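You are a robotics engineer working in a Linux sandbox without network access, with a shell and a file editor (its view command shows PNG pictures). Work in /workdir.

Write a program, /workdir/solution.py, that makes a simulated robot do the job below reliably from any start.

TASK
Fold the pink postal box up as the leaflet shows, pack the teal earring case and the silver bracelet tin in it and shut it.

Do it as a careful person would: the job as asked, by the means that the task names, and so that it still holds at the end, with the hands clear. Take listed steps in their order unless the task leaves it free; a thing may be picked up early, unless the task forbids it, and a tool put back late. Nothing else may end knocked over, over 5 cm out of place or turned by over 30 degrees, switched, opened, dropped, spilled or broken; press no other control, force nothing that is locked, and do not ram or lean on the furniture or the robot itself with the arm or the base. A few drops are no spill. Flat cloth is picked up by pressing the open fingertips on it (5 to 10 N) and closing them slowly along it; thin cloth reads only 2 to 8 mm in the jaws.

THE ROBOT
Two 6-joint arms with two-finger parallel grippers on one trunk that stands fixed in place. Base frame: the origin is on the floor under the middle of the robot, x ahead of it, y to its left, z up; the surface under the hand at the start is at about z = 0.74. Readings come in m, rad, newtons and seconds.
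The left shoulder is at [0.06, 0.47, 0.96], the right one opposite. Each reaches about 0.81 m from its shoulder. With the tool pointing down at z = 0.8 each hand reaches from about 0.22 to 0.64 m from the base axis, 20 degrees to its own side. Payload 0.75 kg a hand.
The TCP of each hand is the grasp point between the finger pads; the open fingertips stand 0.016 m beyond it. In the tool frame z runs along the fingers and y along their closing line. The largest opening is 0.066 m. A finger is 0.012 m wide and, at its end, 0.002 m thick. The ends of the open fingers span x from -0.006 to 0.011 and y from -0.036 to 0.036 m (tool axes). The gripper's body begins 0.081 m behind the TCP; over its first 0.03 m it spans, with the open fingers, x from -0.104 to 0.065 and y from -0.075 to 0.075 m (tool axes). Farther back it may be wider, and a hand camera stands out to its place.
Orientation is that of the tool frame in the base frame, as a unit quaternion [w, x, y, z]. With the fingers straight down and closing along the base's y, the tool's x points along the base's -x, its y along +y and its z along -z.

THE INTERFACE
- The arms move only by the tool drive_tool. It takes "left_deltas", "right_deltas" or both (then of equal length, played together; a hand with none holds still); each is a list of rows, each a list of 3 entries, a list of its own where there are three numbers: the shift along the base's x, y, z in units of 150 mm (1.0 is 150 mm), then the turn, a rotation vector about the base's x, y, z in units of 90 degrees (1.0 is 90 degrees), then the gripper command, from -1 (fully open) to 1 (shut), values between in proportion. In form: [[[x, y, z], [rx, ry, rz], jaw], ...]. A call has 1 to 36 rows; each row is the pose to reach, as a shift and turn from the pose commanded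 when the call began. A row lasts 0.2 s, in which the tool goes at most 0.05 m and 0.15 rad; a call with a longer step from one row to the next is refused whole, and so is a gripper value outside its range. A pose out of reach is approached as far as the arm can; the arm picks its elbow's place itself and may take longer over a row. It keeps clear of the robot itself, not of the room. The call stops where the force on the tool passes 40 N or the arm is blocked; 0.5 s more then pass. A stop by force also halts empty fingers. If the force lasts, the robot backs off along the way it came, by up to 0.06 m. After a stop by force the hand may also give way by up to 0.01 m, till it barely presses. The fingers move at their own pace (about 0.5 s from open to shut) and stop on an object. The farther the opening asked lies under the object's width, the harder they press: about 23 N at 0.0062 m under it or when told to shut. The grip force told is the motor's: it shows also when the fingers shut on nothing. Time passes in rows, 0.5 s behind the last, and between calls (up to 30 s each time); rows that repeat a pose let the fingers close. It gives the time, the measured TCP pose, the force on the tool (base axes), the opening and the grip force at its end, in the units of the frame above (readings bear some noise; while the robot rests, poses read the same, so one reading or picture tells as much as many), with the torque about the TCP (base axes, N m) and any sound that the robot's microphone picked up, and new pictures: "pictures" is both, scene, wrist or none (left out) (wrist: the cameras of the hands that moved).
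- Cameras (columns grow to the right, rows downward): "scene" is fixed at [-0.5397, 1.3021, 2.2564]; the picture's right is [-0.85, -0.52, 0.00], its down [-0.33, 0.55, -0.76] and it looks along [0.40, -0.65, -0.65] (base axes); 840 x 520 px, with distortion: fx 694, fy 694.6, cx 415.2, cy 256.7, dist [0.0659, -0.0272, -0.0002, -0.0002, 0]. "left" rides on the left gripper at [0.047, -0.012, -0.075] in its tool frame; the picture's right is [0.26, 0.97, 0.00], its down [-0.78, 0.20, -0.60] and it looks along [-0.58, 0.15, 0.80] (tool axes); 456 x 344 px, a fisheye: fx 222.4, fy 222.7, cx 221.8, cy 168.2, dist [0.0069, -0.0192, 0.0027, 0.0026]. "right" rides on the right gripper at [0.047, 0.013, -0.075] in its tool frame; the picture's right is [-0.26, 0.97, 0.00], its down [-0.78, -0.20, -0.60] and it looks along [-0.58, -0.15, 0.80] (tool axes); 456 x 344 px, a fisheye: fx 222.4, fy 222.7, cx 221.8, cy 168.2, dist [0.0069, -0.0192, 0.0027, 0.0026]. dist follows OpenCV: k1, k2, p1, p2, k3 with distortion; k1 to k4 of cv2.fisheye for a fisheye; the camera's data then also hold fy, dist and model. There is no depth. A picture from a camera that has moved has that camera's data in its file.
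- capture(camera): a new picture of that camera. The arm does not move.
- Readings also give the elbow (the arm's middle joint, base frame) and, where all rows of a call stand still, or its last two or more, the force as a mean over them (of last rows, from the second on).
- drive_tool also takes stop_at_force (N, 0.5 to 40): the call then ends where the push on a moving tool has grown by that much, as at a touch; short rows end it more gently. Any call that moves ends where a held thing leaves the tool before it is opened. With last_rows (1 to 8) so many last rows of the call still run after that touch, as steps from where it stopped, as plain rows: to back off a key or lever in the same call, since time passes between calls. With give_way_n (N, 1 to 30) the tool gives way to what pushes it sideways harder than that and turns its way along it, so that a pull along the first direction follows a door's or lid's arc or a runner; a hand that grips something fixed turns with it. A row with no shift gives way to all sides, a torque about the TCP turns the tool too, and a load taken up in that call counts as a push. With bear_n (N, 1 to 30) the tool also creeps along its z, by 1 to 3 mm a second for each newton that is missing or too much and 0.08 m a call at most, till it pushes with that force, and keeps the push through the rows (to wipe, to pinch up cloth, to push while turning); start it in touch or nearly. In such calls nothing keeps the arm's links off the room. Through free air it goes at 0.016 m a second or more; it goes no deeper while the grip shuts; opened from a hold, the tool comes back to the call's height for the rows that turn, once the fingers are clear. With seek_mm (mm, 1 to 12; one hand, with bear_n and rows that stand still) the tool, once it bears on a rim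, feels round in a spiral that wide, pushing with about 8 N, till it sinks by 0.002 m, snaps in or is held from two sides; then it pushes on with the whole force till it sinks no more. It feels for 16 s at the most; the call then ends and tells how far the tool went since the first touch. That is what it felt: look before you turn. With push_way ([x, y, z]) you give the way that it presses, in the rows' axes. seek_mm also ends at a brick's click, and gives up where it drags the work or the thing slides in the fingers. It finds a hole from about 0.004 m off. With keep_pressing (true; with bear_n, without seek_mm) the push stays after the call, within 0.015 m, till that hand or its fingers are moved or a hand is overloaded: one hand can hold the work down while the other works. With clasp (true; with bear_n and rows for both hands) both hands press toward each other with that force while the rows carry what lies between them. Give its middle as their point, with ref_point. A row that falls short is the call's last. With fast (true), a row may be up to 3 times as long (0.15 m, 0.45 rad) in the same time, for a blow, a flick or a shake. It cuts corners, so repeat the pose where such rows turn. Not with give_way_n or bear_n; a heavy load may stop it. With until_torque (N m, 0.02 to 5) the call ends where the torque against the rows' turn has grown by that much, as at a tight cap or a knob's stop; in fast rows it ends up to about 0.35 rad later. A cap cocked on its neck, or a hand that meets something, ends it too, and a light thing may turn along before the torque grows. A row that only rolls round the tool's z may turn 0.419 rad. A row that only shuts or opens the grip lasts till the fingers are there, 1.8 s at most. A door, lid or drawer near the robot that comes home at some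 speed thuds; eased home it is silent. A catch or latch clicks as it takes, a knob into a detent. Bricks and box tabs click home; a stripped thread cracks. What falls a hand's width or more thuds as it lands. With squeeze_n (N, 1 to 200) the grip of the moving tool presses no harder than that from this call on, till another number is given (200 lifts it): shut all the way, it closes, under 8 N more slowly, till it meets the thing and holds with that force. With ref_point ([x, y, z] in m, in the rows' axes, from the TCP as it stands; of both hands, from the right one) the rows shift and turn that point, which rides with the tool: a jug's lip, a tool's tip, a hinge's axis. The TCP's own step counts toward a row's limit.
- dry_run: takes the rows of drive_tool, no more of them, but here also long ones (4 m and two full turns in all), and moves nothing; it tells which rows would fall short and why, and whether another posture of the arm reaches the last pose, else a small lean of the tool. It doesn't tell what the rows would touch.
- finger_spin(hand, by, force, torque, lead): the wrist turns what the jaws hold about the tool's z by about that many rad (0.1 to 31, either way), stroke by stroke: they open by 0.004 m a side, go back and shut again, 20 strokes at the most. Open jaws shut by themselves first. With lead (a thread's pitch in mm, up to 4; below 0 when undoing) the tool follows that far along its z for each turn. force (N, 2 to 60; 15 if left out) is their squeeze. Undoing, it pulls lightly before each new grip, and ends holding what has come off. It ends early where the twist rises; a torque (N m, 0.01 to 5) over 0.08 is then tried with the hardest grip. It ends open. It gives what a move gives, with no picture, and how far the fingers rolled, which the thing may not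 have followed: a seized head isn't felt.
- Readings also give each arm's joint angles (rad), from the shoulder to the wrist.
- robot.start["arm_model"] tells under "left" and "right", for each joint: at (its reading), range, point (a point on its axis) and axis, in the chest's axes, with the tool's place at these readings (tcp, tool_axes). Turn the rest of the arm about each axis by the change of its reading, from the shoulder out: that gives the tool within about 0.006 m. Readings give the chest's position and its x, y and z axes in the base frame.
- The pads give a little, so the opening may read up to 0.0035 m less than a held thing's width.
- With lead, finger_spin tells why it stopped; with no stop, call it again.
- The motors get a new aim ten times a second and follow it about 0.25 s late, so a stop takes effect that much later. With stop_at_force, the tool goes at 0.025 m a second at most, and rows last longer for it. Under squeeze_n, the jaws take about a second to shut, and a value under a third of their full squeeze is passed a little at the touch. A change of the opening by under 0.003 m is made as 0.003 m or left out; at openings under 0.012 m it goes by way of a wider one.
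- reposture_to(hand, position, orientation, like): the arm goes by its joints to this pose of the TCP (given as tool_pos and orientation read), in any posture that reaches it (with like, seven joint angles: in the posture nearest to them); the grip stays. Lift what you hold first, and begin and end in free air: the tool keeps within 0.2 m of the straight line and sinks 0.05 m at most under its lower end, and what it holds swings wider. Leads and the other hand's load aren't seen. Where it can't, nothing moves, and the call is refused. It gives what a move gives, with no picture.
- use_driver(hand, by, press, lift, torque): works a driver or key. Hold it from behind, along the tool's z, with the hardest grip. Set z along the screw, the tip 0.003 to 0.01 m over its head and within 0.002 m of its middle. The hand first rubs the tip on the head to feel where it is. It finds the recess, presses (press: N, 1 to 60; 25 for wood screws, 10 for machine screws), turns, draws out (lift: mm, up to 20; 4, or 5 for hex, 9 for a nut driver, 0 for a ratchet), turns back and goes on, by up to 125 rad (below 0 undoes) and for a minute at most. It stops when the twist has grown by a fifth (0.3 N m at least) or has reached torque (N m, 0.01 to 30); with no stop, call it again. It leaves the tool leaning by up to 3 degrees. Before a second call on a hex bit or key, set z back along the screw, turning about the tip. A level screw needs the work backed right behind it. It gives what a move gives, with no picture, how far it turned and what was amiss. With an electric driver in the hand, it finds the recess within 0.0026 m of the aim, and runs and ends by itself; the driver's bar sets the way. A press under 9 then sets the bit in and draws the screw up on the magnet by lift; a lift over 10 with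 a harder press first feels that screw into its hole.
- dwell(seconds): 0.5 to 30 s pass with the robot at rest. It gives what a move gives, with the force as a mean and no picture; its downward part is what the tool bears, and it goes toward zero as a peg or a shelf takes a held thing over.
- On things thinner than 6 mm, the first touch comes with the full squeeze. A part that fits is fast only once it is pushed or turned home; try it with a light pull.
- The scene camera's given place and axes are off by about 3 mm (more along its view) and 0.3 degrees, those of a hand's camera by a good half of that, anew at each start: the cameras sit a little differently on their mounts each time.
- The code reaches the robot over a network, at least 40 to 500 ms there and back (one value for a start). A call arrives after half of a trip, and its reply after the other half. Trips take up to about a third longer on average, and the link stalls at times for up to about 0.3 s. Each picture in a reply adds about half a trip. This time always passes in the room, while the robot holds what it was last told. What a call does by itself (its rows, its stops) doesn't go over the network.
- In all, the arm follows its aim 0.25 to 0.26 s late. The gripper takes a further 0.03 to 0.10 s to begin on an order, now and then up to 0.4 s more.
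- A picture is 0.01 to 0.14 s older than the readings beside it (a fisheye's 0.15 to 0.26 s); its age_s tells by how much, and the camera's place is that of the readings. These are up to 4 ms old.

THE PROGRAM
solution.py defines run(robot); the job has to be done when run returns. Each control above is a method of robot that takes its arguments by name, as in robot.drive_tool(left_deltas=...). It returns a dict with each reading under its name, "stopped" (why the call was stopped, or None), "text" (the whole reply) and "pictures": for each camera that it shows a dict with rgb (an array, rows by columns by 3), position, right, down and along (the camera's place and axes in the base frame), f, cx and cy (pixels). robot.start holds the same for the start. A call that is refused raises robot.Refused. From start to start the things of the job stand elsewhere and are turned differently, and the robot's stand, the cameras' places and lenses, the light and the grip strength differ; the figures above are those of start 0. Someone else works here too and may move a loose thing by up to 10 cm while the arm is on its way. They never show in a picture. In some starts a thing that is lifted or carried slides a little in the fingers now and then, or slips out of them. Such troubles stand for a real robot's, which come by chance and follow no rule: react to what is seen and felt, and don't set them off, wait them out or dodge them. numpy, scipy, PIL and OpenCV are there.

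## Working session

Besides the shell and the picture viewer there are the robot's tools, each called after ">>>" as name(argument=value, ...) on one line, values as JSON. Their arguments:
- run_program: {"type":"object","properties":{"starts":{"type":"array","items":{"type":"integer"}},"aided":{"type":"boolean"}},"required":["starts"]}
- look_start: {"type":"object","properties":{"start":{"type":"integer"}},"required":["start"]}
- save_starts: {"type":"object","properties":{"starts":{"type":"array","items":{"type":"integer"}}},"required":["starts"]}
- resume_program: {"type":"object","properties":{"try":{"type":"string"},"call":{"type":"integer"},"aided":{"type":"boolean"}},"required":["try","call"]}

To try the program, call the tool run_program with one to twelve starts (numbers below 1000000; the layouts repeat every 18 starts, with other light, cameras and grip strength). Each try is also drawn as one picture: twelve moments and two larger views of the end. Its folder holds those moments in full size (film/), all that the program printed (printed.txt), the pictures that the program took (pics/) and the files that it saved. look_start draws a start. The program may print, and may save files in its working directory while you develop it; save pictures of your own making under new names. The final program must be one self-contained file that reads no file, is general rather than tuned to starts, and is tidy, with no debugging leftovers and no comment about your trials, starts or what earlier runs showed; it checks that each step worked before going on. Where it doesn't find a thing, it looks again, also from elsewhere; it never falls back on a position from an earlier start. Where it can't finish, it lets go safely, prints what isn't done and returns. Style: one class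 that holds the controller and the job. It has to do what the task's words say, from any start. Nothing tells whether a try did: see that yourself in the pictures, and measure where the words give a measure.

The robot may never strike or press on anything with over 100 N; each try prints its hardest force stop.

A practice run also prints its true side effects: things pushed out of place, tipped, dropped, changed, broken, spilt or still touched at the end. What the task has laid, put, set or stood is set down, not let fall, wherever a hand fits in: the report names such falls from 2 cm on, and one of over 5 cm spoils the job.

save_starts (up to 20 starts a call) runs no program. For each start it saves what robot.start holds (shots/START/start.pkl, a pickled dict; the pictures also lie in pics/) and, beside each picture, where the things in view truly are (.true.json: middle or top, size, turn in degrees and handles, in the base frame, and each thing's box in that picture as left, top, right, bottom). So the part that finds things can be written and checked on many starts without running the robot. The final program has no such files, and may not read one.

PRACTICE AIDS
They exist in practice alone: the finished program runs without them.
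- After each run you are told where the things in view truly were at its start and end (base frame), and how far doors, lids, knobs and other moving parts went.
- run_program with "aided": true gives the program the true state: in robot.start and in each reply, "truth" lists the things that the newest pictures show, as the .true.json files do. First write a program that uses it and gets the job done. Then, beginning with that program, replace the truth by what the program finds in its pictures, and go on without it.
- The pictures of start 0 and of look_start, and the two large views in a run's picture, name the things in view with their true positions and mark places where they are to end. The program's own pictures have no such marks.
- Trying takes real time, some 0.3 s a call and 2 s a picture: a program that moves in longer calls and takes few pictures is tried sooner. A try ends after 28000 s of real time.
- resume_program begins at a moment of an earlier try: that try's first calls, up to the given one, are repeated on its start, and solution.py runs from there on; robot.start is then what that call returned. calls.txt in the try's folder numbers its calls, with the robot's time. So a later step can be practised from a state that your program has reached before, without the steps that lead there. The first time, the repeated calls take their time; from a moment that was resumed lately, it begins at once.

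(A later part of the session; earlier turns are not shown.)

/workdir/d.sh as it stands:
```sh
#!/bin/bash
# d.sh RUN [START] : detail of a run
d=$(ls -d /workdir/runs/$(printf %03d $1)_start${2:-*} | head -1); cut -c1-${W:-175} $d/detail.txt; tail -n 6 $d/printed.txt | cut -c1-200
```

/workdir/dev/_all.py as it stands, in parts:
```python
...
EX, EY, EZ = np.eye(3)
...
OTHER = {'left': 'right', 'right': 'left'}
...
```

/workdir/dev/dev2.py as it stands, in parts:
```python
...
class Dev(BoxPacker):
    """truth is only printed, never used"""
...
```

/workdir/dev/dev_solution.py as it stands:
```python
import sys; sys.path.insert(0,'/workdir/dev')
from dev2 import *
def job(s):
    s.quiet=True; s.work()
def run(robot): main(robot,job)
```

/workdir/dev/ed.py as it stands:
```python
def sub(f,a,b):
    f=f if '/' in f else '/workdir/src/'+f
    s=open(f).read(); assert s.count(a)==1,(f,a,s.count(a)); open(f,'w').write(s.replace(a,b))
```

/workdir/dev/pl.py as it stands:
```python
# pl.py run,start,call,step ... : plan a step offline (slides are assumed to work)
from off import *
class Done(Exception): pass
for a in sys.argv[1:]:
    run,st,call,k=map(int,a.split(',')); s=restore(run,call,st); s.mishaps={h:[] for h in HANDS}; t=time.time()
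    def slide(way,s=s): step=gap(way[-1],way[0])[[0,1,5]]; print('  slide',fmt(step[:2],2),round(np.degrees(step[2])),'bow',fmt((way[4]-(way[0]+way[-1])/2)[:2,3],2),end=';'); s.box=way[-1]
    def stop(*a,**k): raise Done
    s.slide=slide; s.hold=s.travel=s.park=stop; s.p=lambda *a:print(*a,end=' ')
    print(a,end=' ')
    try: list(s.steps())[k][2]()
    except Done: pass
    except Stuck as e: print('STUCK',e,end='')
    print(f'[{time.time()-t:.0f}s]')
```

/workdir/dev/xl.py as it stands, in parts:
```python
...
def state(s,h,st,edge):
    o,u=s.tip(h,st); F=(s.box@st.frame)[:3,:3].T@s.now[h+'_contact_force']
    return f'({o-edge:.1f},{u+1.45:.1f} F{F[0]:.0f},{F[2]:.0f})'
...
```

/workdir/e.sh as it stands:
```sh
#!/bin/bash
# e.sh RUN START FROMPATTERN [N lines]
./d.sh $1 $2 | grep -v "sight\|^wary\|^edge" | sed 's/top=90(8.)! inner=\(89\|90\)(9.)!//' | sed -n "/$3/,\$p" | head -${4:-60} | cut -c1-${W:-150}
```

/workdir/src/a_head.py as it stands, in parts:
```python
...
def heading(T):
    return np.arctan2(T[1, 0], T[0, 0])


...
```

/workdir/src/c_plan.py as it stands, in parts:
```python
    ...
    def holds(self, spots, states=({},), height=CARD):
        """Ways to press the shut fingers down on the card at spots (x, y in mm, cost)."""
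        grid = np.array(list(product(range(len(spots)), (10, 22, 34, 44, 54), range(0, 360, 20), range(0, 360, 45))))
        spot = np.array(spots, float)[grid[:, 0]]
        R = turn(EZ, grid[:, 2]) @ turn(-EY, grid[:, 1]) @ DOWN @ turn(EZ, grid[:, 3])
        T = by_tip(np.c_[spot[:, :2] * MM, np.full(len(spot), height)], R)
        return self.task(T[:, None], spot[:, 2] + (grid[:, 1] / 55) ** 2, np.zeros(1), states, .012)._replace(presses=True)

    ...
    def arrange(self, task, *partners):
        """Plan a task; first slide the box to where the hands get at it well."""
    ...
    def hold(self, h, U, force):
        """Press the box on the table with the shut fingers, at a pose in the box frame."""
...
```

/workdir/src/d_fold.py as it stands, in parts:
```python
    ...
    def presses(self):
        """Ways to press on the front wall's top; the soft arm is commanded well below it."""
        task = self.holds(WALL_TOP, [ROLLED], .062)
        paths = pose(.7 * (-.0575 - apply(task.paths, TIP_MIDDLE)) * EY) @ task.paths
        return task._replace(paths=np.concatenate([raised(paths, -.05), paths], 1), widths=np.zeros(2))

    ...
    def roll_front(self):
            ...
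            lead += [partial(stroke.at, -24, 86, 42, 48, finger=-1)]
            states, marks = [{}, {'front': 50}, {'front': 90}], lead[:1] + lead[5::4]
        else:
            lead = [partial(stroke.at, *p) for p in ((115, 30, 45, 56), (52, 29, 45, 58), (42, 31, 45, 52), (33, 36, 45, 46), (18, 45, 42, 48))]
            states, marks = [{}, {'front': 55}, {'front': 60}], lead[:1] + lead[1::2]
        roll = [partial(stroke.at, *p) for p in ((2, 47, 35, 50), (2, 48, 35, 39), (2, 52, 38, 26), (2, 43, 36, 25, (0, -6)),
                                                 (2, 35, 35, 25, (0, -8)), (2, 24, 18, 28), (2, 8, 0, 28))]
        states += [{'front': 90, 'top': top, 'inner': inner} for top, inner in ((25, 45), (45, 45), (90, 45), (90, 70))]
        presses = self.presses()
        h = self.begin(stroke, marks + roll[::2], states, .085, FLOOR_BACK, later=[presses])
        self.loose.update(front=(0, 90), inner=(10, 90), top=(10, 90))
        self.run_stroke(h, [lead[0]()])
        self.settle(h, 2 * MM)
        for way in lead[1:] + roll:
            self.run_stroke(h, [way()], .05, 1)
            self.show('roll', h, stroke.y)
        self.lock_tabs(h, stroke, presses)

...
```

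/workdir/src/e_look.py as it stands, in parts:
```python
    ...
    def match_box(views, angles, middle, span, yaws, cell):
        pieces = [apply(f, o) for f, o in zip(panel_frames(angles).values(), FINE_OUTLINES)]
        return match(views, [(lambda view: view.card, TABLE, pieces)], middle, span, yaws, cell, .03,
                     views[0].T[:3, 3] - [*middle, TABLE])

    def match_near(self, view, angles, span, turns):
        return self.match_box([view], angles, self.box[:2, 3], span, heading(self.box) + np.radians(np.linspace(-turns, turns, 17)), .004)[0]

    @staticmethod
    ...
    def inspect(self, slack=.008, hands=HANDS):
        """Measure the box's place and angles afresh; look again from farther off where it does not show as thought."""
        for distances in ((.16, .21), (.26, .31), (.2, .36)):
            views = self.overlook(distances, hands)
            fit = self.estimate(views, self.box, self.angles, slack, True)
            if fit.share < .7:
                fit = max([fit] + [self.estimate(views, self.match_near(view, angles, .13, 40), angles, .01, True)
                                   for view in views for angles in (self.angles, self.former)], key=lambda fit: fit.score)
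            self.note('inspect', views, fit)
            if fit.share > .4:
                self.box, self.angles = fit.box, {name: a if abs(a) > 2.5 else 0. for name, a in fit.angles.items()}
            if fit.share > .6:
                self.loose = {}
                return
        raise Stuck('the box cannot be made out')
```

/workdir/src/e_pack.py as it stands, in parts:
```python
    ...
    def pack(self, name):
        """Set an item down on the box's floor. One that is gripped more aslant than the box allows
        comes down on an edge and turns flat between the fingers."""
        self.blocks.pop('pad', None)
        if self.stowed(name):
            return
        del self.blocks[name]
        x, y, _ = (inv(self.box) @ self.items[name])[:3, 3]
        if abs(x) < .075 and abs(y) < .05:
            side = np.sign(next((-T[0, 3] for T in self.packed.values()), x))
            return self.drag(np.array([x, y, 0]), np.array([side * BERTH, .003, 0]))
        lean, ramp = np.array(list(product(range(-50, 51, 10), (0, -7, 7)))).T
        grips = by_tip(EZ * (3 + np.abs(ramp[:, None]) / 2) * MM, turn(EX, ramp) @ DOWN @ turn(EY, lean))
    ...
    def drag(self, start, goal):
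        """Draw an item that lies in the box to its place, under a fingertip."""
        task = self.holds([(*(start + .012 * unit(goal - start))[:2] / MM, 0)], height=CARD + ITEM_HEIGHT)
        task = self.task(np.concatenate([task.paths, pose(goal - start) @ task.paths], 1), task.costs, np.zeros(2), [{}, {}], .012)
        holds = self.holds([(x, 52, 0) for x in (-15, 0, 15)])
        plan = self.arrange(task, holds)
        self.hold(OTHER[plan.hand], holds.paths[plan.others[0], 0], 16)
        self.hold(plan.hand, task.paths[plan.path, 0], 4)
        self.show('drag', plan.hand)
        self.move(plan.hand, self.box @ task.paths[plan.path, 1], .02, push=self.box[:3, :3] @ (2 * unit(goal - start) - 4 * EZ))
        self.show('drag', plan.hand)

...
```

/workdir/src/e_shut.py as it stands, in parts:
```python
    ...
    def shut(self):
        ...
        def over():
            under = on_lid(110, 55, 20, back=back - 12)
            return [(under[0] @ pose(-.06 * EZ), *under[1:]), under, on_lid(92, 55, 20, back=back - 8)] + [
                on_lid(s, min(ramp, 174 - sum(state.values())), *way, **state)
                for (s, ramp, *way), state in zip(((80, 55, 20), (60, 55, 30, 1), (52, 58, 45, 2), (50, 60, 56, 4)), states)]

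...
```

>>> resume_program(try="093_start76", call=474, aided=true)

```text
start 76: the program ran to its end; ended at 1669 s after 38 calls; force stops 0; side effects: post box right back ear is still touched; picture: runs/097_start76/film.png
truly, at the start (base frame, m): pink postal box middle [0.321, 0.15, 0.741], turned -161.0 degrees; teal earring case middle [0.659, -0.179, 0.757], turned 65.0 degrees; pink postal box inside top [0.322, 0.148, 0.743], turned -161.0 degrees; silver bracelet tin middle [0.583, -0.132, 0.757], turned 59.0 degrees; pink postal box front wall middle [0.292, 0.235, 0.741], turned to -0.0 degrees (shut 90.0, open 0.0); pink postal box wall top middle [0.281, 0.266, 0.741], turned to -0.0 degrees (shut 90.0, open 0.0); pink postal box back wall middle [0.351, 0.064, 0.741], turned to -0.0 degrees (shut 90.0, open 0.0); pink postal box right side middle [0.212, 0.112, 0.741], turned to -0.0 degrees (shut 90.0, open 0.0); pink postal box left side middle [0.431, 0.188, 0.741], turned to -0.0 degrees (shut 90.0, open 0.0); pink postal box right front ear middle [0.184, 0.195, 0.741], turned to -0.0 degrees (shut 90.0, open 0.0); pink postal box inner wall middle [0.271, 0.296, 0.741], turned to -0.0 degrees (shut 90.0, open 0.0); pink postal box left front ear middle [0.402, 0.27, 0.741], turned to -0.0 degrees (shut 90.0, open 0.0); pink postal box right back ear middle [0.241, 0.029, 0.741], turned to 0.0 degrees (shut 90.0, open 0.0); pink postal box left back ear middle [0.459, 0.105, 0.741], turned to 0.0 degrees (shut 90.0, open 0.0); pink postal box lid middle [0.379, -0.017, 0.741], turned to -0.0 degrees (shut 90.0, open 0.0); pink postal box right lid wing middle [0.283, -0.053, 0.741], turned to 0.0 degrees (shut 90.0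, open 0.0)
truly, at the end (base frame, m): pink postal box middle [0.49, -0.026, 0.741], turned -123.0 degrees; teal earring case middle [0.509, -0.005, 0.752], turned 58.0 degrees; pink postal box inside top [0.491, -0.027, 0.743], turned -123.0 degrees; silver bracelet tin middle [0.475, -0.052, 0.752], turned -95.0 degrees; pink postal box back wall middle [0.563, -0.074, 0.755], turned to 27.0 degrees (shut 90.0, open 0.0); pink postal box right back ear middle [0.509, -0.106, 0.77], turned to 87.4 degrees (shut 90.0, open 0.0); pink postal box left back ear middle [0.57, -0.01, 0.77], turned to 90.4 degrees (shut 90.0, open 0.0); pink postal box right side middle [0.443, -0.097, 0.771], turned to 91.4 degrees (shut 90.0, open 0.0); pink postal box inner wall middle [0.444, 0.004, 0.772], turned to 98.4 degrees (shut 90.0, open 0.0); pink postal box left side middle [0.538, 0.046, 0.771], turned to 90.0 degrees (shut 90.0, open 0.0); pink postal box wall top middle [0.441, 0.007, 0.8], turned to 80.8 degrees (shut 90.0, open 0.0); pink postal box front wall middle [0.438, 0.008, 0.771], turned to 89.6 degrees (shut 90.0, open 0.0); pink postal box lid middle [0.627, -0.116, 0.793], turned to -0.7 degrees (shut 90.0, open 0.0); pink postal box left front ear middle [0.473, 0.054, 0.771], turned to 89.6 degrees (shut 90.0, open 0.0); pink postal box right lid wing middle [0.579, -0.177, 0.812], turned to 103.4 degrees (shut 90.0, open 0.0); grey order pad middle [0.621, -0.156, 0.744], turned 58.0 degrees
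truly, parts that move: pink postal box front wall turns from 90 (shut) to 0 (open) degrees: -0 at the start, -0 to 89.9 on the way, 89.6 at the end; pink postal box wall top turns from 90 (shut) to 0 (open) degrees: -0 at the start, -0 to 81.2 on the way, 80.8 at the end; pink postal box back wall turns from 90 (shut) to 0 (open) degrees: -0 at the start, -0 to 30 on the way, 27 at the end; pink postal box right side turns from 90 (shut) to 0 (open) degrees: -0 at the start, -0 to 91.4 on the way, 91.4 at the end; pink postal box left side turns from 90 (shut) to 0 (open) degrees: -0 at the start, -0 to 90 on the way, 90 at the end; pink postal box right front ear turns from 90 (shut) to 0 (open) degrees: -0 at the start, -0 to 89.6 on the way, 89.6 at the end; pink postal box inner wall turns from 90 (shut) to 0 (open) degrees: -0 at the start, -0 to 99.4 on the way, 98.4 at the end; pink postal box left front ear turns from 90 (shut) to 0 (open) degrees: -0 at the start, -0 to 89.6 on the way, 89.6 at the end
STUCK the hand does not get to its place
```

```bash
cd /workdir; ./d.sh 97 76 | grep -v wary
```

```text
items ['-27,3', '31,2'] box 1,-1,0,0.3
slide #475 left 0.0 by 0.10,-0.12,12
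  look #477 l sh 0.81 n 51 err 3,-0,-1,0.2 
  inspect #485  sh 0.81 n 607 err 0,1,0,-0.4 top=90(81)! inner=90(99)!
slide #485 right 0.0 by 0.02,-0.00,0
  look #487 r sh 0.73 n 96 err 1,-3,1,-0.1 
  inspect #497  sh 0.85 n 646 err -0,0,0,-0.1 top=90(81)! inner=90(98)!
slide #497 right 0.1 by 0.06,0.03,12
  look #499 r sh 0.67 n 88 err 1,-3,1,-0.3 
  inspect #508  sh 0.86 n 634 err 2,0,0,0.1 top=90(81)! inner=90(98)!
plan left 6.3 at 0.49,-0.02,237
  look #509 r sh 0.83 n 177 err 3,-1,-1,0.3 
STUCK 512 the hand does not get to its place [('drag', 1516), ('hold', 895), ('settle', 684)]
STUCK the hand does not get to its place
```

```bash
cd /workdir && cat > /tmp/x.py <<'EOF'
from ed import sub
sub('e_pack.py', """        holds = self.holds([(x, 52, 0) for x in (-15, 0, 15)])
        plan = self.arrange(task, holds)
        self.hold(OTHER[plan.hand], holds.paths[plan.others[0], 0], 16)
""", """        presses = self.presses()
        plan = self.arrange(task, presses)
        self.hold(OTHER[plan.hand], presses.paths[plan.others[0], -1], 9)
""")
sub('e_pack.py', """        self.blocks.pop('pad', None)
""", """        T, low, high = self.blocks['pad']
        self.blocks['pad'] = T, low - .01 * EZ, np.r_[high[:2], -.005]      # sunk, it keeps the box off but not the fingers
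""")
EOF
PYTHONPATH=dev python3 /tmp/x.py; cat >> dev/dev2.py <<'EOF'
_back=Dev.back
def _b(s,*a):
    _back(s,*a); s.blocks.setdefault('pad',(s.pad,np.r_[-.054,-.094,-.02],np.r_[.054,.094,-.005]))
Dev.back=_b
EOF
cd dev; python3 pl.py 93,100,542,14 93,100,484,14 93,76,474,14
```

```text
93,100,542,14   slide 0.14,0.03 -24 bow 0.02,0.02;plan right 0.3 at 0.40,0.13,156 shut #542 right [ 0.  0. 20. -1.] [0. 0. 0. 1.] [9s]
93,100,484,14   slide 0.12,-0.15 -12 bow 0.00,0.00;plan right 0.7 at 0.43,-0.02,213 shut #484 right [  0.   0. -20.  -1.] [  0.   0. -30.   1.] [4s]
93,76,474,14 plan right 0.5 at 0.32,0.07,213 shut #474 right [ 0.  0.  0. -1.] [  0.   0. -30.   1.] [0s]
```

>>> resume_program(try="093_start76", call=474, aided=true)

```text
start 76: the program ran to its end; ended at 1757 s after 83 calls; force stops 0; side effects: none; picture: runs/098_start76/film.png
truly, at the start (base frame, m): pink postal box middle [0.321, 0.15, 0.741], turned -161.0 degrees; teal earring case middle [0.659, -0.179, 0.757], turned 65.0 degrees; pink postal box inside top [0.322, 0.148, 0.743], turned -161.0 degrees; silver bracelet tin middle [0.583, -0.132, 0.757], turned 59.0 degrees; pink postal box front wall middle [0.292, 0.235, 0.741], turned to -0.0 degrees (shut 90.0, open 0.0); pink postal box wall top middle [0.281, 0.266, 0.741], turned to -0.0 degrees (shut 90.0, open 0.0); pink postal box back wall middle [0.351, 0.064, 0.741], turned to -0.0 degrees (shut 90.0, open 0.0); pink postal box right side middle [0.212, 0.112, 0.741], turned to -0.0 degrees (shut 90.0, open 0.0); pink postal box left side middle [0.431, 0.188, 0.741], turned to -0.0 degrees (shut 90.0, open 0.0); pink postal box right front ear middle [0.184, 0.195, 0.741], turned to -0.0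 degrees (shut 90.0, open 0.0); pink postal box inner wall middle [0.271, 0.296, 0.741], turned to -0.0 degrees (shut 90.0, open 0.0); pink postal box left front ear middle [0.402, 0.27, 0.741], turned to -0.0 degrees (shut 90.0, open 0.0); pink postal box right back ear middle [0.241, 0.029, 0.741], turned to 0.0 degrees (shut 90.0, open 0.0); pink postal box left back ear middle [0.459, 0.105, 0.741], turned to 0.0 degrees (shut 90.0, open 0.0); pink postal box lid middle [0.379, -0.017, 0.741], turned to -0.0 degrees (shut 90.0, open 0.0); pink postal box right lid wing middle [0.283, -0.053, 0.741], turned to 0.0 degrees (shut 90.0, open 0.0)
truly, at the end (base frame, m): pink postal box middle [0.32, 0.067, 0.741], turned -147.0 degrees; teal earring case middle [0.345, 0.077, 0.752], turned 34.0 degrees; pink postal box inside top [0.32, 0.065, 0.743], turned -147.0 degrees; silver bracelet tin middle [0.295, 0.05, 0.752], turned -119.0 degrees; pink postal box left side middle [0.392, 0.114, 0.771], turned to 90.0 degrees (shut 90.0, open 0.0); pink postal box wall top middle [0.288, 0.116, 0.8], turned to 85.2 degrees (shut 90.0, open 0.0); pink postal box lid flap middle [0.434, -0.111, 0.851], turned to 58.0 degrees (shut 90.0, open 0.0); pink postal box lid middle [0.407, -0.069, 0.798], turned to -0.0 degrees (shut 90.0, open 0.0); pink postal box left back ear middle [0.399, 0.049, 0.771], turned to 90.6 degrees (shut 90.0, open 0.0); pink postal box inner wall middle [0.29, 0.113, 0.771], turned to 94.1 degrees (shut 90.0, open 0.0); pink postal box left lid wing middle [0.469, -0.02, 0.818], turned to 100.6 degrees (shut 90.0, open 0.0); pink postal box right lid wing middle [0.338, -0.104, 0.817], turned to 103.3 degrees (shut 90.0, open 0.0); pink postal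 box front wall middle [0.286, 0.119, 0.771], turned to 89.5 degrees (shut 90.0, open 0.0); pink postal box back wall middle [0.367, -0.006, 0.756], turned to 29.7 degrees (shut 90.0, open 0.0); pink postal box right back ear middle [0.304, -0.014, 0.771], turned to 87.8 degrees (shut 90.0, open 0.0); pink postal box right side middle [0.247, 0.02, 0.771], turned to 89.9 degrees (shut 90.0, open 0.0)
truly, parts that move: pink postal box front wall turns from 90 (shut) to 0 (open) degrees: -0 at the start, -0 to 90.1 on the way, 89.5 at the end; pink postal box wall top turns from 90 (shut) to 0 (open) degrees: -0 at the start, -0 to 85.2 on the way, 85.2 at the end; pink postal box back wall turns from 90 (shut) to 0 (open) degrees: -0 at the start, -0 to 30 on the way, 29.7 at the end; pink postal box right side turns from 90 (shut) to 0 (open) degrees: -0 at the start, -0 to 89.9 on the way, 89.9 at the end; pink postal box left side turns from 90 (shut) to 0 (open) degrees: -0 at the start, -0 to 90 on the way, 90 at the end; pink postal box right front ear turns from 90 (shut) to 0 (open) degrees: -0 at the start, -0 to 89.6 on the way, 89.6 at the end; pink postal box inner wall turns from 90 (shut) to 0 (open) degrees: -0 at the start, -0 to 98.1 on the way, 94.1 at the end; pink postal box left front ear turns from 90 (shut) to 0 (open) degrees: -0 at the start, -0 to 89.7 on the way, 89.6 at the end
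```

```bash
cd /workdir; ./d.sh 98 76 | grep -v wary
```

```text
items ['-27,3', '31,2'] box 1,-1,0,0.3
plan right 0.8 at 0.32,0.07,213
  look #476 l sh 0.83 n 224 err 2,1,-1,-0.4 
  look #480 r sh 0.87 n 137 err 2,1,-1,0.0 
    drag  #484 box 2,1,-1,0.0 front=90 top=85 back=30 s+=90 s-=90 eF+=90 inner=94 eF-=90 eB+=88 eB-=91 w+=103 flap=58 w-=101 | r -38.3,7.7,21.4 F -1,-1,3 w0
    drag  #486 box 2,1,-1,0.0  | r -60.1,12.8,21.6 F 1,-1,2 w0
items ['-51,9', '31,2'] box 3,1,-1,0.1
== pack #489 t=1564 real=18
  locate #491 case 0.64 at 0.367,0.086 err -0,-1,0
  look #491 l sh 0.82 n 216 err 2,-0,-1,0.1 
plan right 0.4 at 0.32,0.07,213
  look #493 l sh 0.94 n 143 err 0,1,1,-0.1 
  look #497 r sh 0.93 n 137 err 2,1,-1,0.1 
    drag  #502 box 2,1,-1,-0.0  | r -38.4,5.5,21.5 F 0,0,2 w0
    drag  #504 box 2,1,-1,-0.0  | r -15.9,1.6,21.4 F -1,0,3 w0
  inspect #510  sh 0.90 n 653 err 4,-1,0,0.4 top=90(85)! inner=90(94)!
== pack #510 t=1630 real=47
  locate #511 case 0.67 at 0.343,0.075 err -2,-2,0
  look #511 l sh 0.83 n 202 err 4,1,-1,0.4 
  inspect #515  sh 0.88 n 597 err 2,0,0,0.1 top=90(85)! inner=90(94)!
items ['-27,5', '31,2'] box 2,0,0,0.1
plan right 0.1 at 0.32,0.07,213
  look #517 l sh 0.78 n 105 err 5,-2,0,-0.8 
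  look #521 r sh 0.84 n 105 err 3,0,-0,0.1 
    drag  #525 box 3,0,-0,0.1  | r 40.9,6.7,20.6 F -1,-1,4 w0
    drag  #527 box 3,1,-0,0.1  | r 63.1,19.2,21.0 F -1,0,5 w0
items ['-26,5', '51,14'] box 2,0,-0,0.1
== pack #530 t=1678 real=71
  locate #532  tin 0.54 at 0.283,0.024 err -1,-3,29
  look #532 l sh 0.83 n 207 err 3,1,-0,0.2 
plan right 0.2 at 0.32,0.06,213
  look #533 l sh 0.78 n 144 err 1,1,-1,0.4 
  look #537 r sh 0.82 n 118 err 3,-0,-1,0.1 
    drag  #541 box 3,-0,-1,0.1  | r 42.3,7.2,20.7 F -0,0,5 w0
    drag  #543 box 3,-0,-1,0.0  | r 20.9,-5.4,20.6 F 1,0,3 w0
  inspect #549  sh 0.74 n 440 err 3,-1,0,0.3 top=90(85)! inner=90(94)!
== pack #549 t=1727 real=93
  locate #552  tin 0.63 at 0.294,0.049 err -1,-1,29
  look #552 l sh 0.84 n 221 err 2,-0,-1,0.1 
  inspect #556  sh 0.93 n 596 err 3,0,0,0.4 top=90(85)! inner=90(94)!
items ['-27,5', '30,1'] box 3,0,0,0.4
```

```bash
cd /workdir && cat > /tmp/x.py <<'EOF'
from ed import sub
sub('e_look.py', """        return self.match_box([view], angles, self.box[:2, 3], span, heading(self.box) + np.radians(np.linspace(-turns, turns, 17)), .004)[0]
""", """        yaws = heading(self.box) + np.radians(np.linspace(-turns, turns, max(17, turns // 2)))
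        return self.match_box([view], angles, self.box[:2, 3], span, yaws, .004)[0]
""")
sub('e_look.py', """        for distances in ((.16, .21), (.26, .31), (.2, .36)):
""", """        for distances, span, turns in (((.16, .21), .13, 32), ((.26, .31), .13, 40), ((.2, .36), .2, 180)):
""")
sub('e_look.py', "self.match_near(view, angles, .13, 40), angles, .01, True)", "self.match_near(view, angles, span, turns), angles, .01, True)")
EOF
PYTHONPATH=dev python3 /tmp/x.py; sed -i 's/(((.16, .21), .13, 32)/(((.16, .21), .13, 40)/' src/e_look.py; python3 -c "
import sys; sys.path.insert(0,'dev'); import dev2"
```

```text
(no output)
```

>>> resume_program(try="093_start100", call=542, aided=true)

```text
start 100: the program ran to its end; ended at 1963 s after 129 calls; force stops 0; side effects: none; picture: runs/099_start100/film.png
truly, at the start (base frame, m): pink postal box middle [0.374, 0.208, 0.741], turned -169.0 degrees; teal earring case middle [0.648, -0.132, 0.757], turned 81.0 degrees; pink postal box inside top [0.374, 0.207, 0.743], turned -169.0 degrees; silver bracelet tin middle [0.562, -0.108, 0.757], turned 75.0 degrees; pink postal box front wall middle [0.356, 0.297, 0.741], turned to -0.0 degrees (shut 90.0, open 0.0); pink postal box left side middle [0.487, 0.231, 0.741], turned to -0.0 degrees (shut 90.0, open 0.0); pink postal box left front ear middle [0.47, 0.317, 0.741], turned to -0.0 degrees (shut 90.0, open 0.0); pink postal box wall top middle [0.35, 0.329, 0.741], turned to -0.0 degrees (shut 90.0, open 0.0); pink postal box back wall middle [0.392, 0.119, 0.741], turned to -0.0 degrees (shut 90.0, open 0.0); pink postal box inner wall middle [0.343, 0.36, 0.741], turned to -0.0 degrees (shut 90.0, open 0.0); pink postal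 box left back ear middle [0.504, 0.145, 0.741], turned to 0.0 degrees (shut 90.0, open 0.0); leaflet middle [0.628, 0.37, 0.873], turned -62.0 degrees; pink postal box right side middle [0.26, 0.185, 0.741], turned to -0.0 degrees (shut 90.0, open 0.0); pink postal box right front ear middle [0.243, 0.271, 0.741], turned to -0.0 degrees (shut 90.0, open 0.0); pink postal box right back ear middle [0.278, 0.1, 0.741], turned to 0.0 degrees (shut 90.0, open 0.0); pink postal box lid middle [0.408, 0.035, 0.741], turned to -0.0 degrees (shut 90.0, open 0.0)
truly, at the end (base frame, m): pink postal box middle [0.438, 0.112, 0.741], turned 157.0 degrees; pink postal box wall top middle [0.461, 0.166, 0.8], turned to 82.3 degrees (shut 90.0, open 0.0); pink postal box front wall middle [0.462, 0.169, 0.771], turned to 89.6 degrees (shut 90.0, open 0.0); pink postal box inner wall middle [0.459, 0.162, 0.772], turned to 96.9 degrees (shut 90.0, open 0.0); pink postal box back wall middle [0.414, 0.054, 0.771], turned to 88.0 degrees (shut 90.0, open 0.0); pink postal box lid flap middle [0.458, 0.158, 0.768], turned to 84.5 degrees (shut 90.0, open 0.0); pink postal box lid middle [0.435, 0.105, 0.796], turned to 95.3 degrees (shut 90.0, open 0.0); pink postal box right back ear middle [0.363, 0.08, 0.77], turned to 89.5 degrees (shut 90.0, open 0.0); pink postal box right lid wing middle [0.362, 0.138, 0.775], turned to 96.0 degrees (shut 90.0, open 0.0); pink postal box right side middle [0.359, 0.145, 0.771], turned to 90.7 degrees (shut 90.0, open 0.0); pink postal box left side middle [0.518, 0.078, 0.771], turned to 90.4 degrees (shut 90.0, open 0.0); leaflet middle [0.628, 0.37, 0.873], turned -62.0 degrees; grey order pad middle [0.605, -0.12, 0.744], turned 75.0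 degrees
truly, parts that move: pink postal box front wall turns from 90 (shut) to 0 (open) degrees: -0 at the start, -0.1 to 90.6 on the way, 89.6 at the end; pink postal box left side turns from 90 (shut) to 0 (open) degrees: -0 at the start, -0 to 158.6 on the way, 90.4 at the end; pink postal box left front ear turns from 90 (shut) to 0 (open) degrees: -0 at the start, -71 to 154.6 on the way, 89.6 at the end; pink postal box wall top turns from 90 (shut) to 0 (open) degrees: -0 at the start, -0 to 97.7 on the way, 82.3 at the end; pink postal box back wall turns from 90 (shut) to 0 (open) degrees: -0 at the start, -0.8 to 90.8 on the way, 88 at the end; pink postal box inner wall turns from 90 (shut) to 0 (open) degrees: -0 at the start, -0.4 to 109.6 on the way, 96.9 at the end; pink postal box left back ear turns from 90 (shut) to 0 (open) degrees: 0 at the start, -70.9 to 152.3 on the way, 89.5 at the end; pink postal box right side turns from 90 (shut) to 0 (open) degrees: -0 at the start, -0.1 to 155.4 on the way, 90.7 at the end
shutting the lid: the flap does not go in
STUCK shutting the lid did not work
```

```bash
cd /workdir; ./d.sh 99 100 | grep -v wary
```

```text
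== shutting the lid #542 t=1654 real=0
slide #542 left 0.1 by 0.14,0.03,-24
  look #544 l sh 0.88 n 90 err 3,-8,-0,0.4 
  inspect #552  sh 0.76 n 306 err 4,-6,0,0.6 top=90(82)! inner=90(97)! eB+=86(90)!
plan right 0.2 at 0.40,0.13,157
shut #552 right [ 0.  0. 20. -1.] [0. 0. 0. 1.]
  look #553 l sh 0.69 n 106 err 5,-3,-0,0.6 
lack #559 l1,-0,-0 r0,-0,-1
    push  #560 box 12,-8,-0,-4.2 front=90 s-=90 eF-=90 top=82 back=61 inner=97 eB-=89 s+=90 eF+=90 eB+=90 lid=44 flap=63 w+=96 w-=100 | r 17.7,81.6,99.8 F -0,-1,0 w30
lack #561 l-1,-0,0 r0,2,-4
    push  #562 box 12,-8,-0,-4.2 back=72 lid=54 | r 16.0,57.5,89.9 F 1,2,3 w45
lack #563 l0,0,-1 r0,5,-10
    push  #564 box 12,-8,-0,-4.2 back=82 lid=56 | r 14.8,39.6,89.6 F -1,-5,6 w55
lack #565 l-0,2,0 r-0,4,-17
    push  #566 box 12,-8,-0,-4.2 back=90 eB-=90 lid=65 flap=68 | r 14.6,32.8,90.1 F -1,-0,12 w56
lack #567 l-0,2,1 r0,5,-17
    push  #568 box 12,-8,-0,-4.3 flap=70 | r 14.1,29.6,87.7 F 2,6,17 w56
lack #569 l-1,0,0 r0,2,-17
    push  #570 box 12,-8,-0,-4.2 back=87 lid=67 flap=68 | r 14.2,32.4,87.7 F -0,-1,17 w56
    free  #572 box 12,-7,-0,-4.2 lid=79 flap=59 | r 14.5,32.7,86.2 F 1,-2,14 w56
  inspect #577  sh 0.82 n 287 err 6,-6,0,1.3 top=90(82)! inner=90(97)! back=87(87) lid=82(82) flap=59(58) eB+=86(90)
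  inspect #584  sh 0.82 n 279 err 4,-6,0,0.6 top=90(82)! inner=90(97)! back=91(90) lid=82(82) flap=53(55) eB+=84(90)! eB-=87(90)
lack #585 r-13,4,-14
    push  #586 box 4,-6,0,0.6 eF-=91 lid=84 flap=52 | r 16.4,32.9,85.6 F 2,2,14 w56
  inspect #590  sh 0.86 n 325 err 5,-5,0,0.5 top=90(82)! inner=90(97)! back=87(87) lid=84(84) flap=52(52) eB+=84(90)!
  inspect #597  sh 0.83 n 344 err 5,-5,0,0.7 top=90(82)! inner=90(97)! back=91(90) lid=82(82) flap=53(54) eB+=84(91)! eB-=87(91)
lack #598 r-12,4,-14
    push  #599 box 6,-5,0,0.7 eF+=91 flap=53 | r 16.9,33.2,85.8 F 3,1,15 w56
  inspect #603  sh 0.89 n 315 err 5,-6,0,0.6 top=90(82)! inner=90(97)! back=87(87) lid=85(84) flap=52(53) eB+=84(90)!
  inspect #610  sh 0.86 n 241 err 6,-6,0,0.9 top=90(82)! inner=90(97)! back=89(90) lid=83(82) flap=53(53) eB+=84(90)! eB-=87(90)
lack #611 r-10,3,-14
    push  #612 box 7,-7,0,0.8  | r 16.9,33.1,85.6 F 3,-4,13 w56
RECOVER 612 None []
off #614 left 0 [0.  0.5 1.  1.  1.  1.  1.  1.  1.  1.  2.  2.  2.  2.  2.  2.  2.  2.1]
off #615 right 0 [0.  0.5 1.  1.  1.  1.  1.1 1.  1.  1.  2.  2.1 2.1 2.2 2.2 2.1 2.  2. ]
  inspect #624  sh 0.84 n 493 err 5,-4,0,0.5 top=90(82)! inner=90(97)! back=51(51) lid=51(50) flap=62(52)! eB+=84(89)! eB-=86(89)
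== shutting the lid #624 t=1868 real=117
plan right 0.6 at 0.43,0.11,154
shut #624 right [-15.   0. -30.   1.] [15.  0.  0.  1.]
  look #625 l sh 0.71 n 138 err 5,-3,0,0.5 
lack #631 l-0,2,2 r-0,1,-0
    push  #632 box 5,-5,0,0.5 eF-=90 back=60 eF+=90 eB+=89 lid=52 | r 19.5,74.9,96.6 F 0,1,-1 w30
lack #633 l2,13,1 r2,3,-10
    push  #634 box 8,7,0,0.1 front=90 back=63 eB+=94 lid=58 | r 20.3,67.0,94.5 F -1,6,6 w46
lack #635 l5,26,1 r7,1,-17
    push  #636 box 13,21,0,-1.8 eF-=91 back=67 eF+=91 eB+=104 lid=56 | r 21.9,69.1,95.5 F -0,16,17 w56
lack #637 l-1,1,-2 r-1,-1,5
    push  #638 box 8,-4,0,-2.8 back=91 eB-=101 eB+=101 lid=59 | r 25.7,38.5,65.4 F 0,5,8 w59
lack #639 l-1,0,0 r-1,-1,6
    push  #640 box 7,-5,0,-2.6 eB-=96 eB+=96 lid=60 | r 25.7,38.5,64.8 F 0,4,6 w59
    free  #642 box 7,-3,0,-2.6 front=90 eF-=90 eB-=90 eF+=90 eB+=90 lid=61 | r 25.7,39.2,64.7 F -2,1,4 w59
  inspect #647  sh 0.88 n 309 err 6,-5,0,0.5 top=90(82)! inner=90(97)! back=89(89) lid=64(64) flap=53(53) eB+=84(90)! eB-=86(90)
lack #650 r-5,1,-1 l-0,-3,1
    push  #651 box 6,5,0,-0.4 back=88 lid=67 flap=126 | l 20.6,-39.7,70.9 F 0,-3,-4 w0
lack #652 r-4,1,-2 l0,1,1
    push  #653 box 7,6,0,-0.2 lid=73 flap=122 | l 20.9,-44.6,71.6 F -1,-3,-4 w0
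  inspect #658  sh 0.77 n 301 err 5,-5,0,0.4 top=90(82)! inner=90(97)! back=86(86) lid=78(78) flap=96(96) eB+=84(90)! eB-=86(89)
lag #661 72 -2 -2,0,-1
lag #662 64 -5 -2,0,0
lag #663 59 -4 6,-2,1
lag #664 53 1 -3,2,8
    down  #665 box 5,-6,0,0.3 lid=95 flap=84 | l 21.3,-45.6,55.6 F 4,-1,8 w0
  inspect #671  sh 0.76 n 236 err 6,-5,0,1.2 top=90(82)! inner=90(97)! back=87(88) lid=89(95)! flap=72(84)! eB+=84(90)! eB-=86(90)
STUCK 671 shutting the lid did not work [('go', 104), ('achieve', 1768)]
shutting the lid: the flap does not go in
STUCK shutting the lid did not work
```

```bash
cd /workdir && cat > /tmp/x.py <<'EOF'
from ed import sub
sub('e_shut.py', """                on_lid(s, min(ramp, 174 - sum(state.values())), *way, **state)
                for (s, ramp, *way), state in""", """                on_lid(max(s - .85 * lid, 15), *way, **state)
                for (s, *way), state in""")
EOF
PYTHONPATH=dev python3 /tmp/x.py; cd dev; python3 pl.py 93,100,542,14 99,100,624,14
```

```text
93,100,542,14   slide 0.14,-0.09 36 bow 0.04,0.04;plan right 0.6 at 0.40,0.01,216 shut #542 right [  0.   0. -10.  -1.] [  0.   0. -30.   1.] [8s]
99,100,624,14 plan right 0.3 at 0.43,0.11,154 shut #624 right [ 0.  0. 20. -1.] [0. 0. 0. 1.] [0s]
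```

>>> resume_program(try="093_start100", call=542, aided=true)

```text
start 100: the program ran to its end; ended at 1832 s after 74 calls; force stops 0; side effects: none; picture: runs/100_start100/film.png
truly, at the start (base frame, m): pink postal box middle [0.374, 0.208, 0.741], turned -169.0 degrees; teal earring case middle [0.648, -0.132, 0.757], turned 81.0 degrees; pink postal box inside top [0.374, 0.207, 0.743], turned -169.0 degrees; silver bracelet tin middle [0.562, -0.108, 0.757], turned 75.0 degrees; pink postal box front wall middle [0.356, 0.297, 0.741], turned to -0.0 degrees (shut 90.0, open 0.0); pink postal box left side middle [0.487, 0.231, 0.741], turned to -0.0 degrees (shut 90.0, open 0.0); pink postal box left front ear middle [0.47, 0.317, 0.741], turned to -0.0 degrees (shut 90.0, open 0.0); pink postal box wall top middle [0.35, 0.329, 0.741], turned to -0.0 degrees (shut 90.0, open 0.0); pink postal box back wall middle [0.392, 0.119, 0.741], turned to -0.0 degrees (shut 90.0, open 0.0); pink postal box inner wall middle [0.343, 0.36, 0.741], turned to -0.0 degrees (shut 90.0, open 0.0); pink postal box left back ear middle [0.504, 0.145, 0.741], turned to 0.0 degrees (shut 90.0, open 0.0); leaflet middle [0.628, 0.37, 0.873], turned -62.0 degrees; pink postal box right side middle [0.26, 0.185, 0.741], turned to -0.0 degrees (shut 90.0, open 0.0); pink postal box right front ear middle [0.243, 0.271, 0.741], turned to -0.0 degrees (shut 90.0, open 0.0); pink postal box right back ear middle [0.278, 0.1, 0.741], turned to 0.0 degrees (shut 90.0, open 0.0); pink postal box lid middle [0.408, 0.035, 0.741], turned to -0.0 degrees (shut 90.0, open 0.0)
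truly, at the end (base frame, m): pink postal box left lid wing middle [0.458, 0.067, 0.776], turned to 99.0 degrees (shut 90.0, open 0.0); pink postal box left side middle [0.461, 0.076, 0.771], turned to 90.3 degrees (shut 90.0, open 0.0); pink postal box right front ear middle [0.311, 0.036, 0.77], turned to 89.6 degrees (shut 90.0, open 0.0); pink postal box wall top middle [0.357, 0.071, 0.8], turned to 82.0 degrees (shut 90.0, open 0.0); pink postal box right lid wing middle [0.331, -0.028, 0.776], turned to 95.7 degrees (shut 90.0, open 0.0); pink postal box right side middle [0.323, -0.028, 0.771], turned to 90.4 degrees (shut 90.0, open 0.0); pink postal box lid middle [0.396, 0.018, 0.796], turned to 95.0 degrees (shut 90.0, open 0.0); pink postal box inner wall middle [0.359, 0.067, 0.772], turned to 97.2 degrees (shut 90.0, open 0.0); pink postal box front wall middle [0.355, 0.073, 0.771], turned to 89.6 degrees (shut 90.0, open 0.0); pink postal box lid flap middle [0.362, 0.064, 0.769], turned to 84.8 degrees (shut 90.0, open 0.0); pink postal box back wall middle [0.43, -0.026, 0.771], turned to 88.0 degrees (shut 90.0, open 0.0); leaflet middle [0.628, 0.37, 0.873], turned -62.0 degrees; grey order pad middle [0.605, -0.12, 0.744], turned 75.0 degrees
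truly, parts that move: pink postal box front wall turns from 90 (shut) to 0 (open) degrees: -0 at the start, -0 to 90.2 on the way, 89.6 at the end; pink postal box left side turns from 90 (shut) to 0 (open) degrees: -0 at the start, -0 to 90.4 on the way, 90.3 at the end; pink postal box left front ear turns from 90 (shut) to 0 (open) degrees: -0 at the start, -0 to 89.6 on the way, 89.6 at the end; pink postal box wall top turns from 90 (shut) to 0 (open) degrees: -0 at the start, -0 to 82.6 on the way, 82 at the end; pink postal box back wall turns from 90 (shut) to 0 (open) degrees: -0 at the start, -0 to 90.4 on the way, 88 at the end; pink postal box inner wall turns from 90 (shut) to 0 (open) degrees: -0 at the start, -0 to 97.9 on the way, 97.2 at the end; pink postal box left back ear turns from 90 (shut) to 0 (open) degrees: 0 at the start, 0 to 88.8 on the way, 88.7 at the end; pink postal box right side turns from 90 (shut) to 0 (open) degrees: -0 at the start, -0 to 90.5 on the way, 90.4 at the end
```

```bash
cd /workdir; ./e.sh 100 100 == 70
```

```text
== shutting the lid #542 t=1654 real=0
slide #542 left 0.0 by 0.14,-0.09,36
  look #544 l sh 0.89 n 63 err 4,-10,0,0.3 
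  inspect #552  sh 0.60 n 266 err -1,-8,0,0.9  eB+=86(90)
  inspect #557  sh 0.86 n 619 err -2,-7,0,0.5 
plan right 0.6 at 0.40,0.02,216
shut #557 right [  0.   0. -10.  -1.] [  0.   0. -30.   1.]
  look #558 l sh 0.67 n 197 err -2,-6,-0,0.6 
lack #563 l0,2,0 r-2,2,-1
    push  #564 box -2,-8,-0,0.8 front=90 s-=90 eF-=90 top=82 back=64 inner=97 eB-=89 s+=90 eF+=90 eB+=90 lid=46 flap=63 w+=96 w-=100 | r -1.6,86.1,65.
lack #565 l0,-1,-1 r2,-2,-4
    push  #566 box -2,-9,-0,0.3 back=72 lid=54 | r -4.4,74.6,58.2 F 4,1,4 w45
lack #567 l-0,1,1 r-1,5,-0
    push  #568 box -3,-10,-0,0.4 back=86 lid=66 | r -3.0,54.1,48.1 F 7,-1,5 w56
lack #569 l0,-1,-0 r-4,-4,9
    push  #570 box -4,-9,-0,1.8 back=90 lid=56 | r -1.4,39.8,64.0 F 3,1,-1 w60
lack #571 l1,0,0 r1,-4,2
    push  #572 box -1,-8,-0,-0.1 lid=58 | r -2.2,38.5,68.6 F 4,1,-2 w56
lack #573 l-0,1,1 r-0,-2,2
    push  #574 box -2,-7,-0,0.3  | r -1.9,38.0,68.1 F -8,2,-1 w57
    free  #576 box -3,-1,-0,0.1  | r -1.8,38.5,68.7 F -6,1,-1 w56
  inspect #582  sh 0.79 n 276 err -2,-6,0,0.5  back=88(88) lid=59(57) flap=62(64)
lack #586 l0,0,1
    push  #587 box -2,-4,0,0.4 back=86 lid=59 flap=68 | l -2.4,-75.0,101.3 F 0,-2,-0 w0
lack #588 l0,-1,2
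    push  #589 box -2,-4,0,0.3 flap=91 | l -2.4,-62.1,88.4 F -1,-2,-0 w0
lack #590 l-0,-1,-2
    push  #591 box -2,-4,0,0.3 back=84 lid=61 flap=108 | l -1.8,-46.9,87.4 F -1,0,-0 w0
lack #592 r2,-4,-1 l-0,-0,1
    push  #593 box -1,-4,0,-0.2 lid=68 | l -0.6,-49.3,79.9 F 0,-4,0 w0
lack #594 r2,-3,-1 l-0,1,1
    push  #595 box -0,-5,0,-0.3 back=87 lid=71 | l -0.2,-51.8,73.4 F 0,-1,-2 w0
lack #596 r2,-4,-3 l0,1,1
    push  #597 box 0,-5,0,-0.1 lid=74 flap=107 | l 0.2,-52.7,73.7 F -1,-1,0 w0
  inspect #602  sh 0.80 n 345 err -4,-7,0,0.7  back=87(86) lid=75(75) flap=98(97)
lag #605 72 -3 -3,1,-0
lag #606 64 -4 0,0,-1
lag #607 59 -3 -0,1,3
lag #608 53 3 -7,5,12
    down  #609 box -4,-7,0,0.8 back=88 lid=95 flap=84 | l -2.2,-47.1,57.1 F 3,-9,12 w0
  inspect #616  sh 0.88 n 360 err -2,-7,0,0.5  back=87(88) lid=94(95) flap=84(85)
END 616 t 1831.3 real 106
```

```bash
cd /workdir && cp dev/dev_solution.py solution.py && mkdir -p bak/11 && cp -r src bak/11/ && nproc
```

```text
2
```

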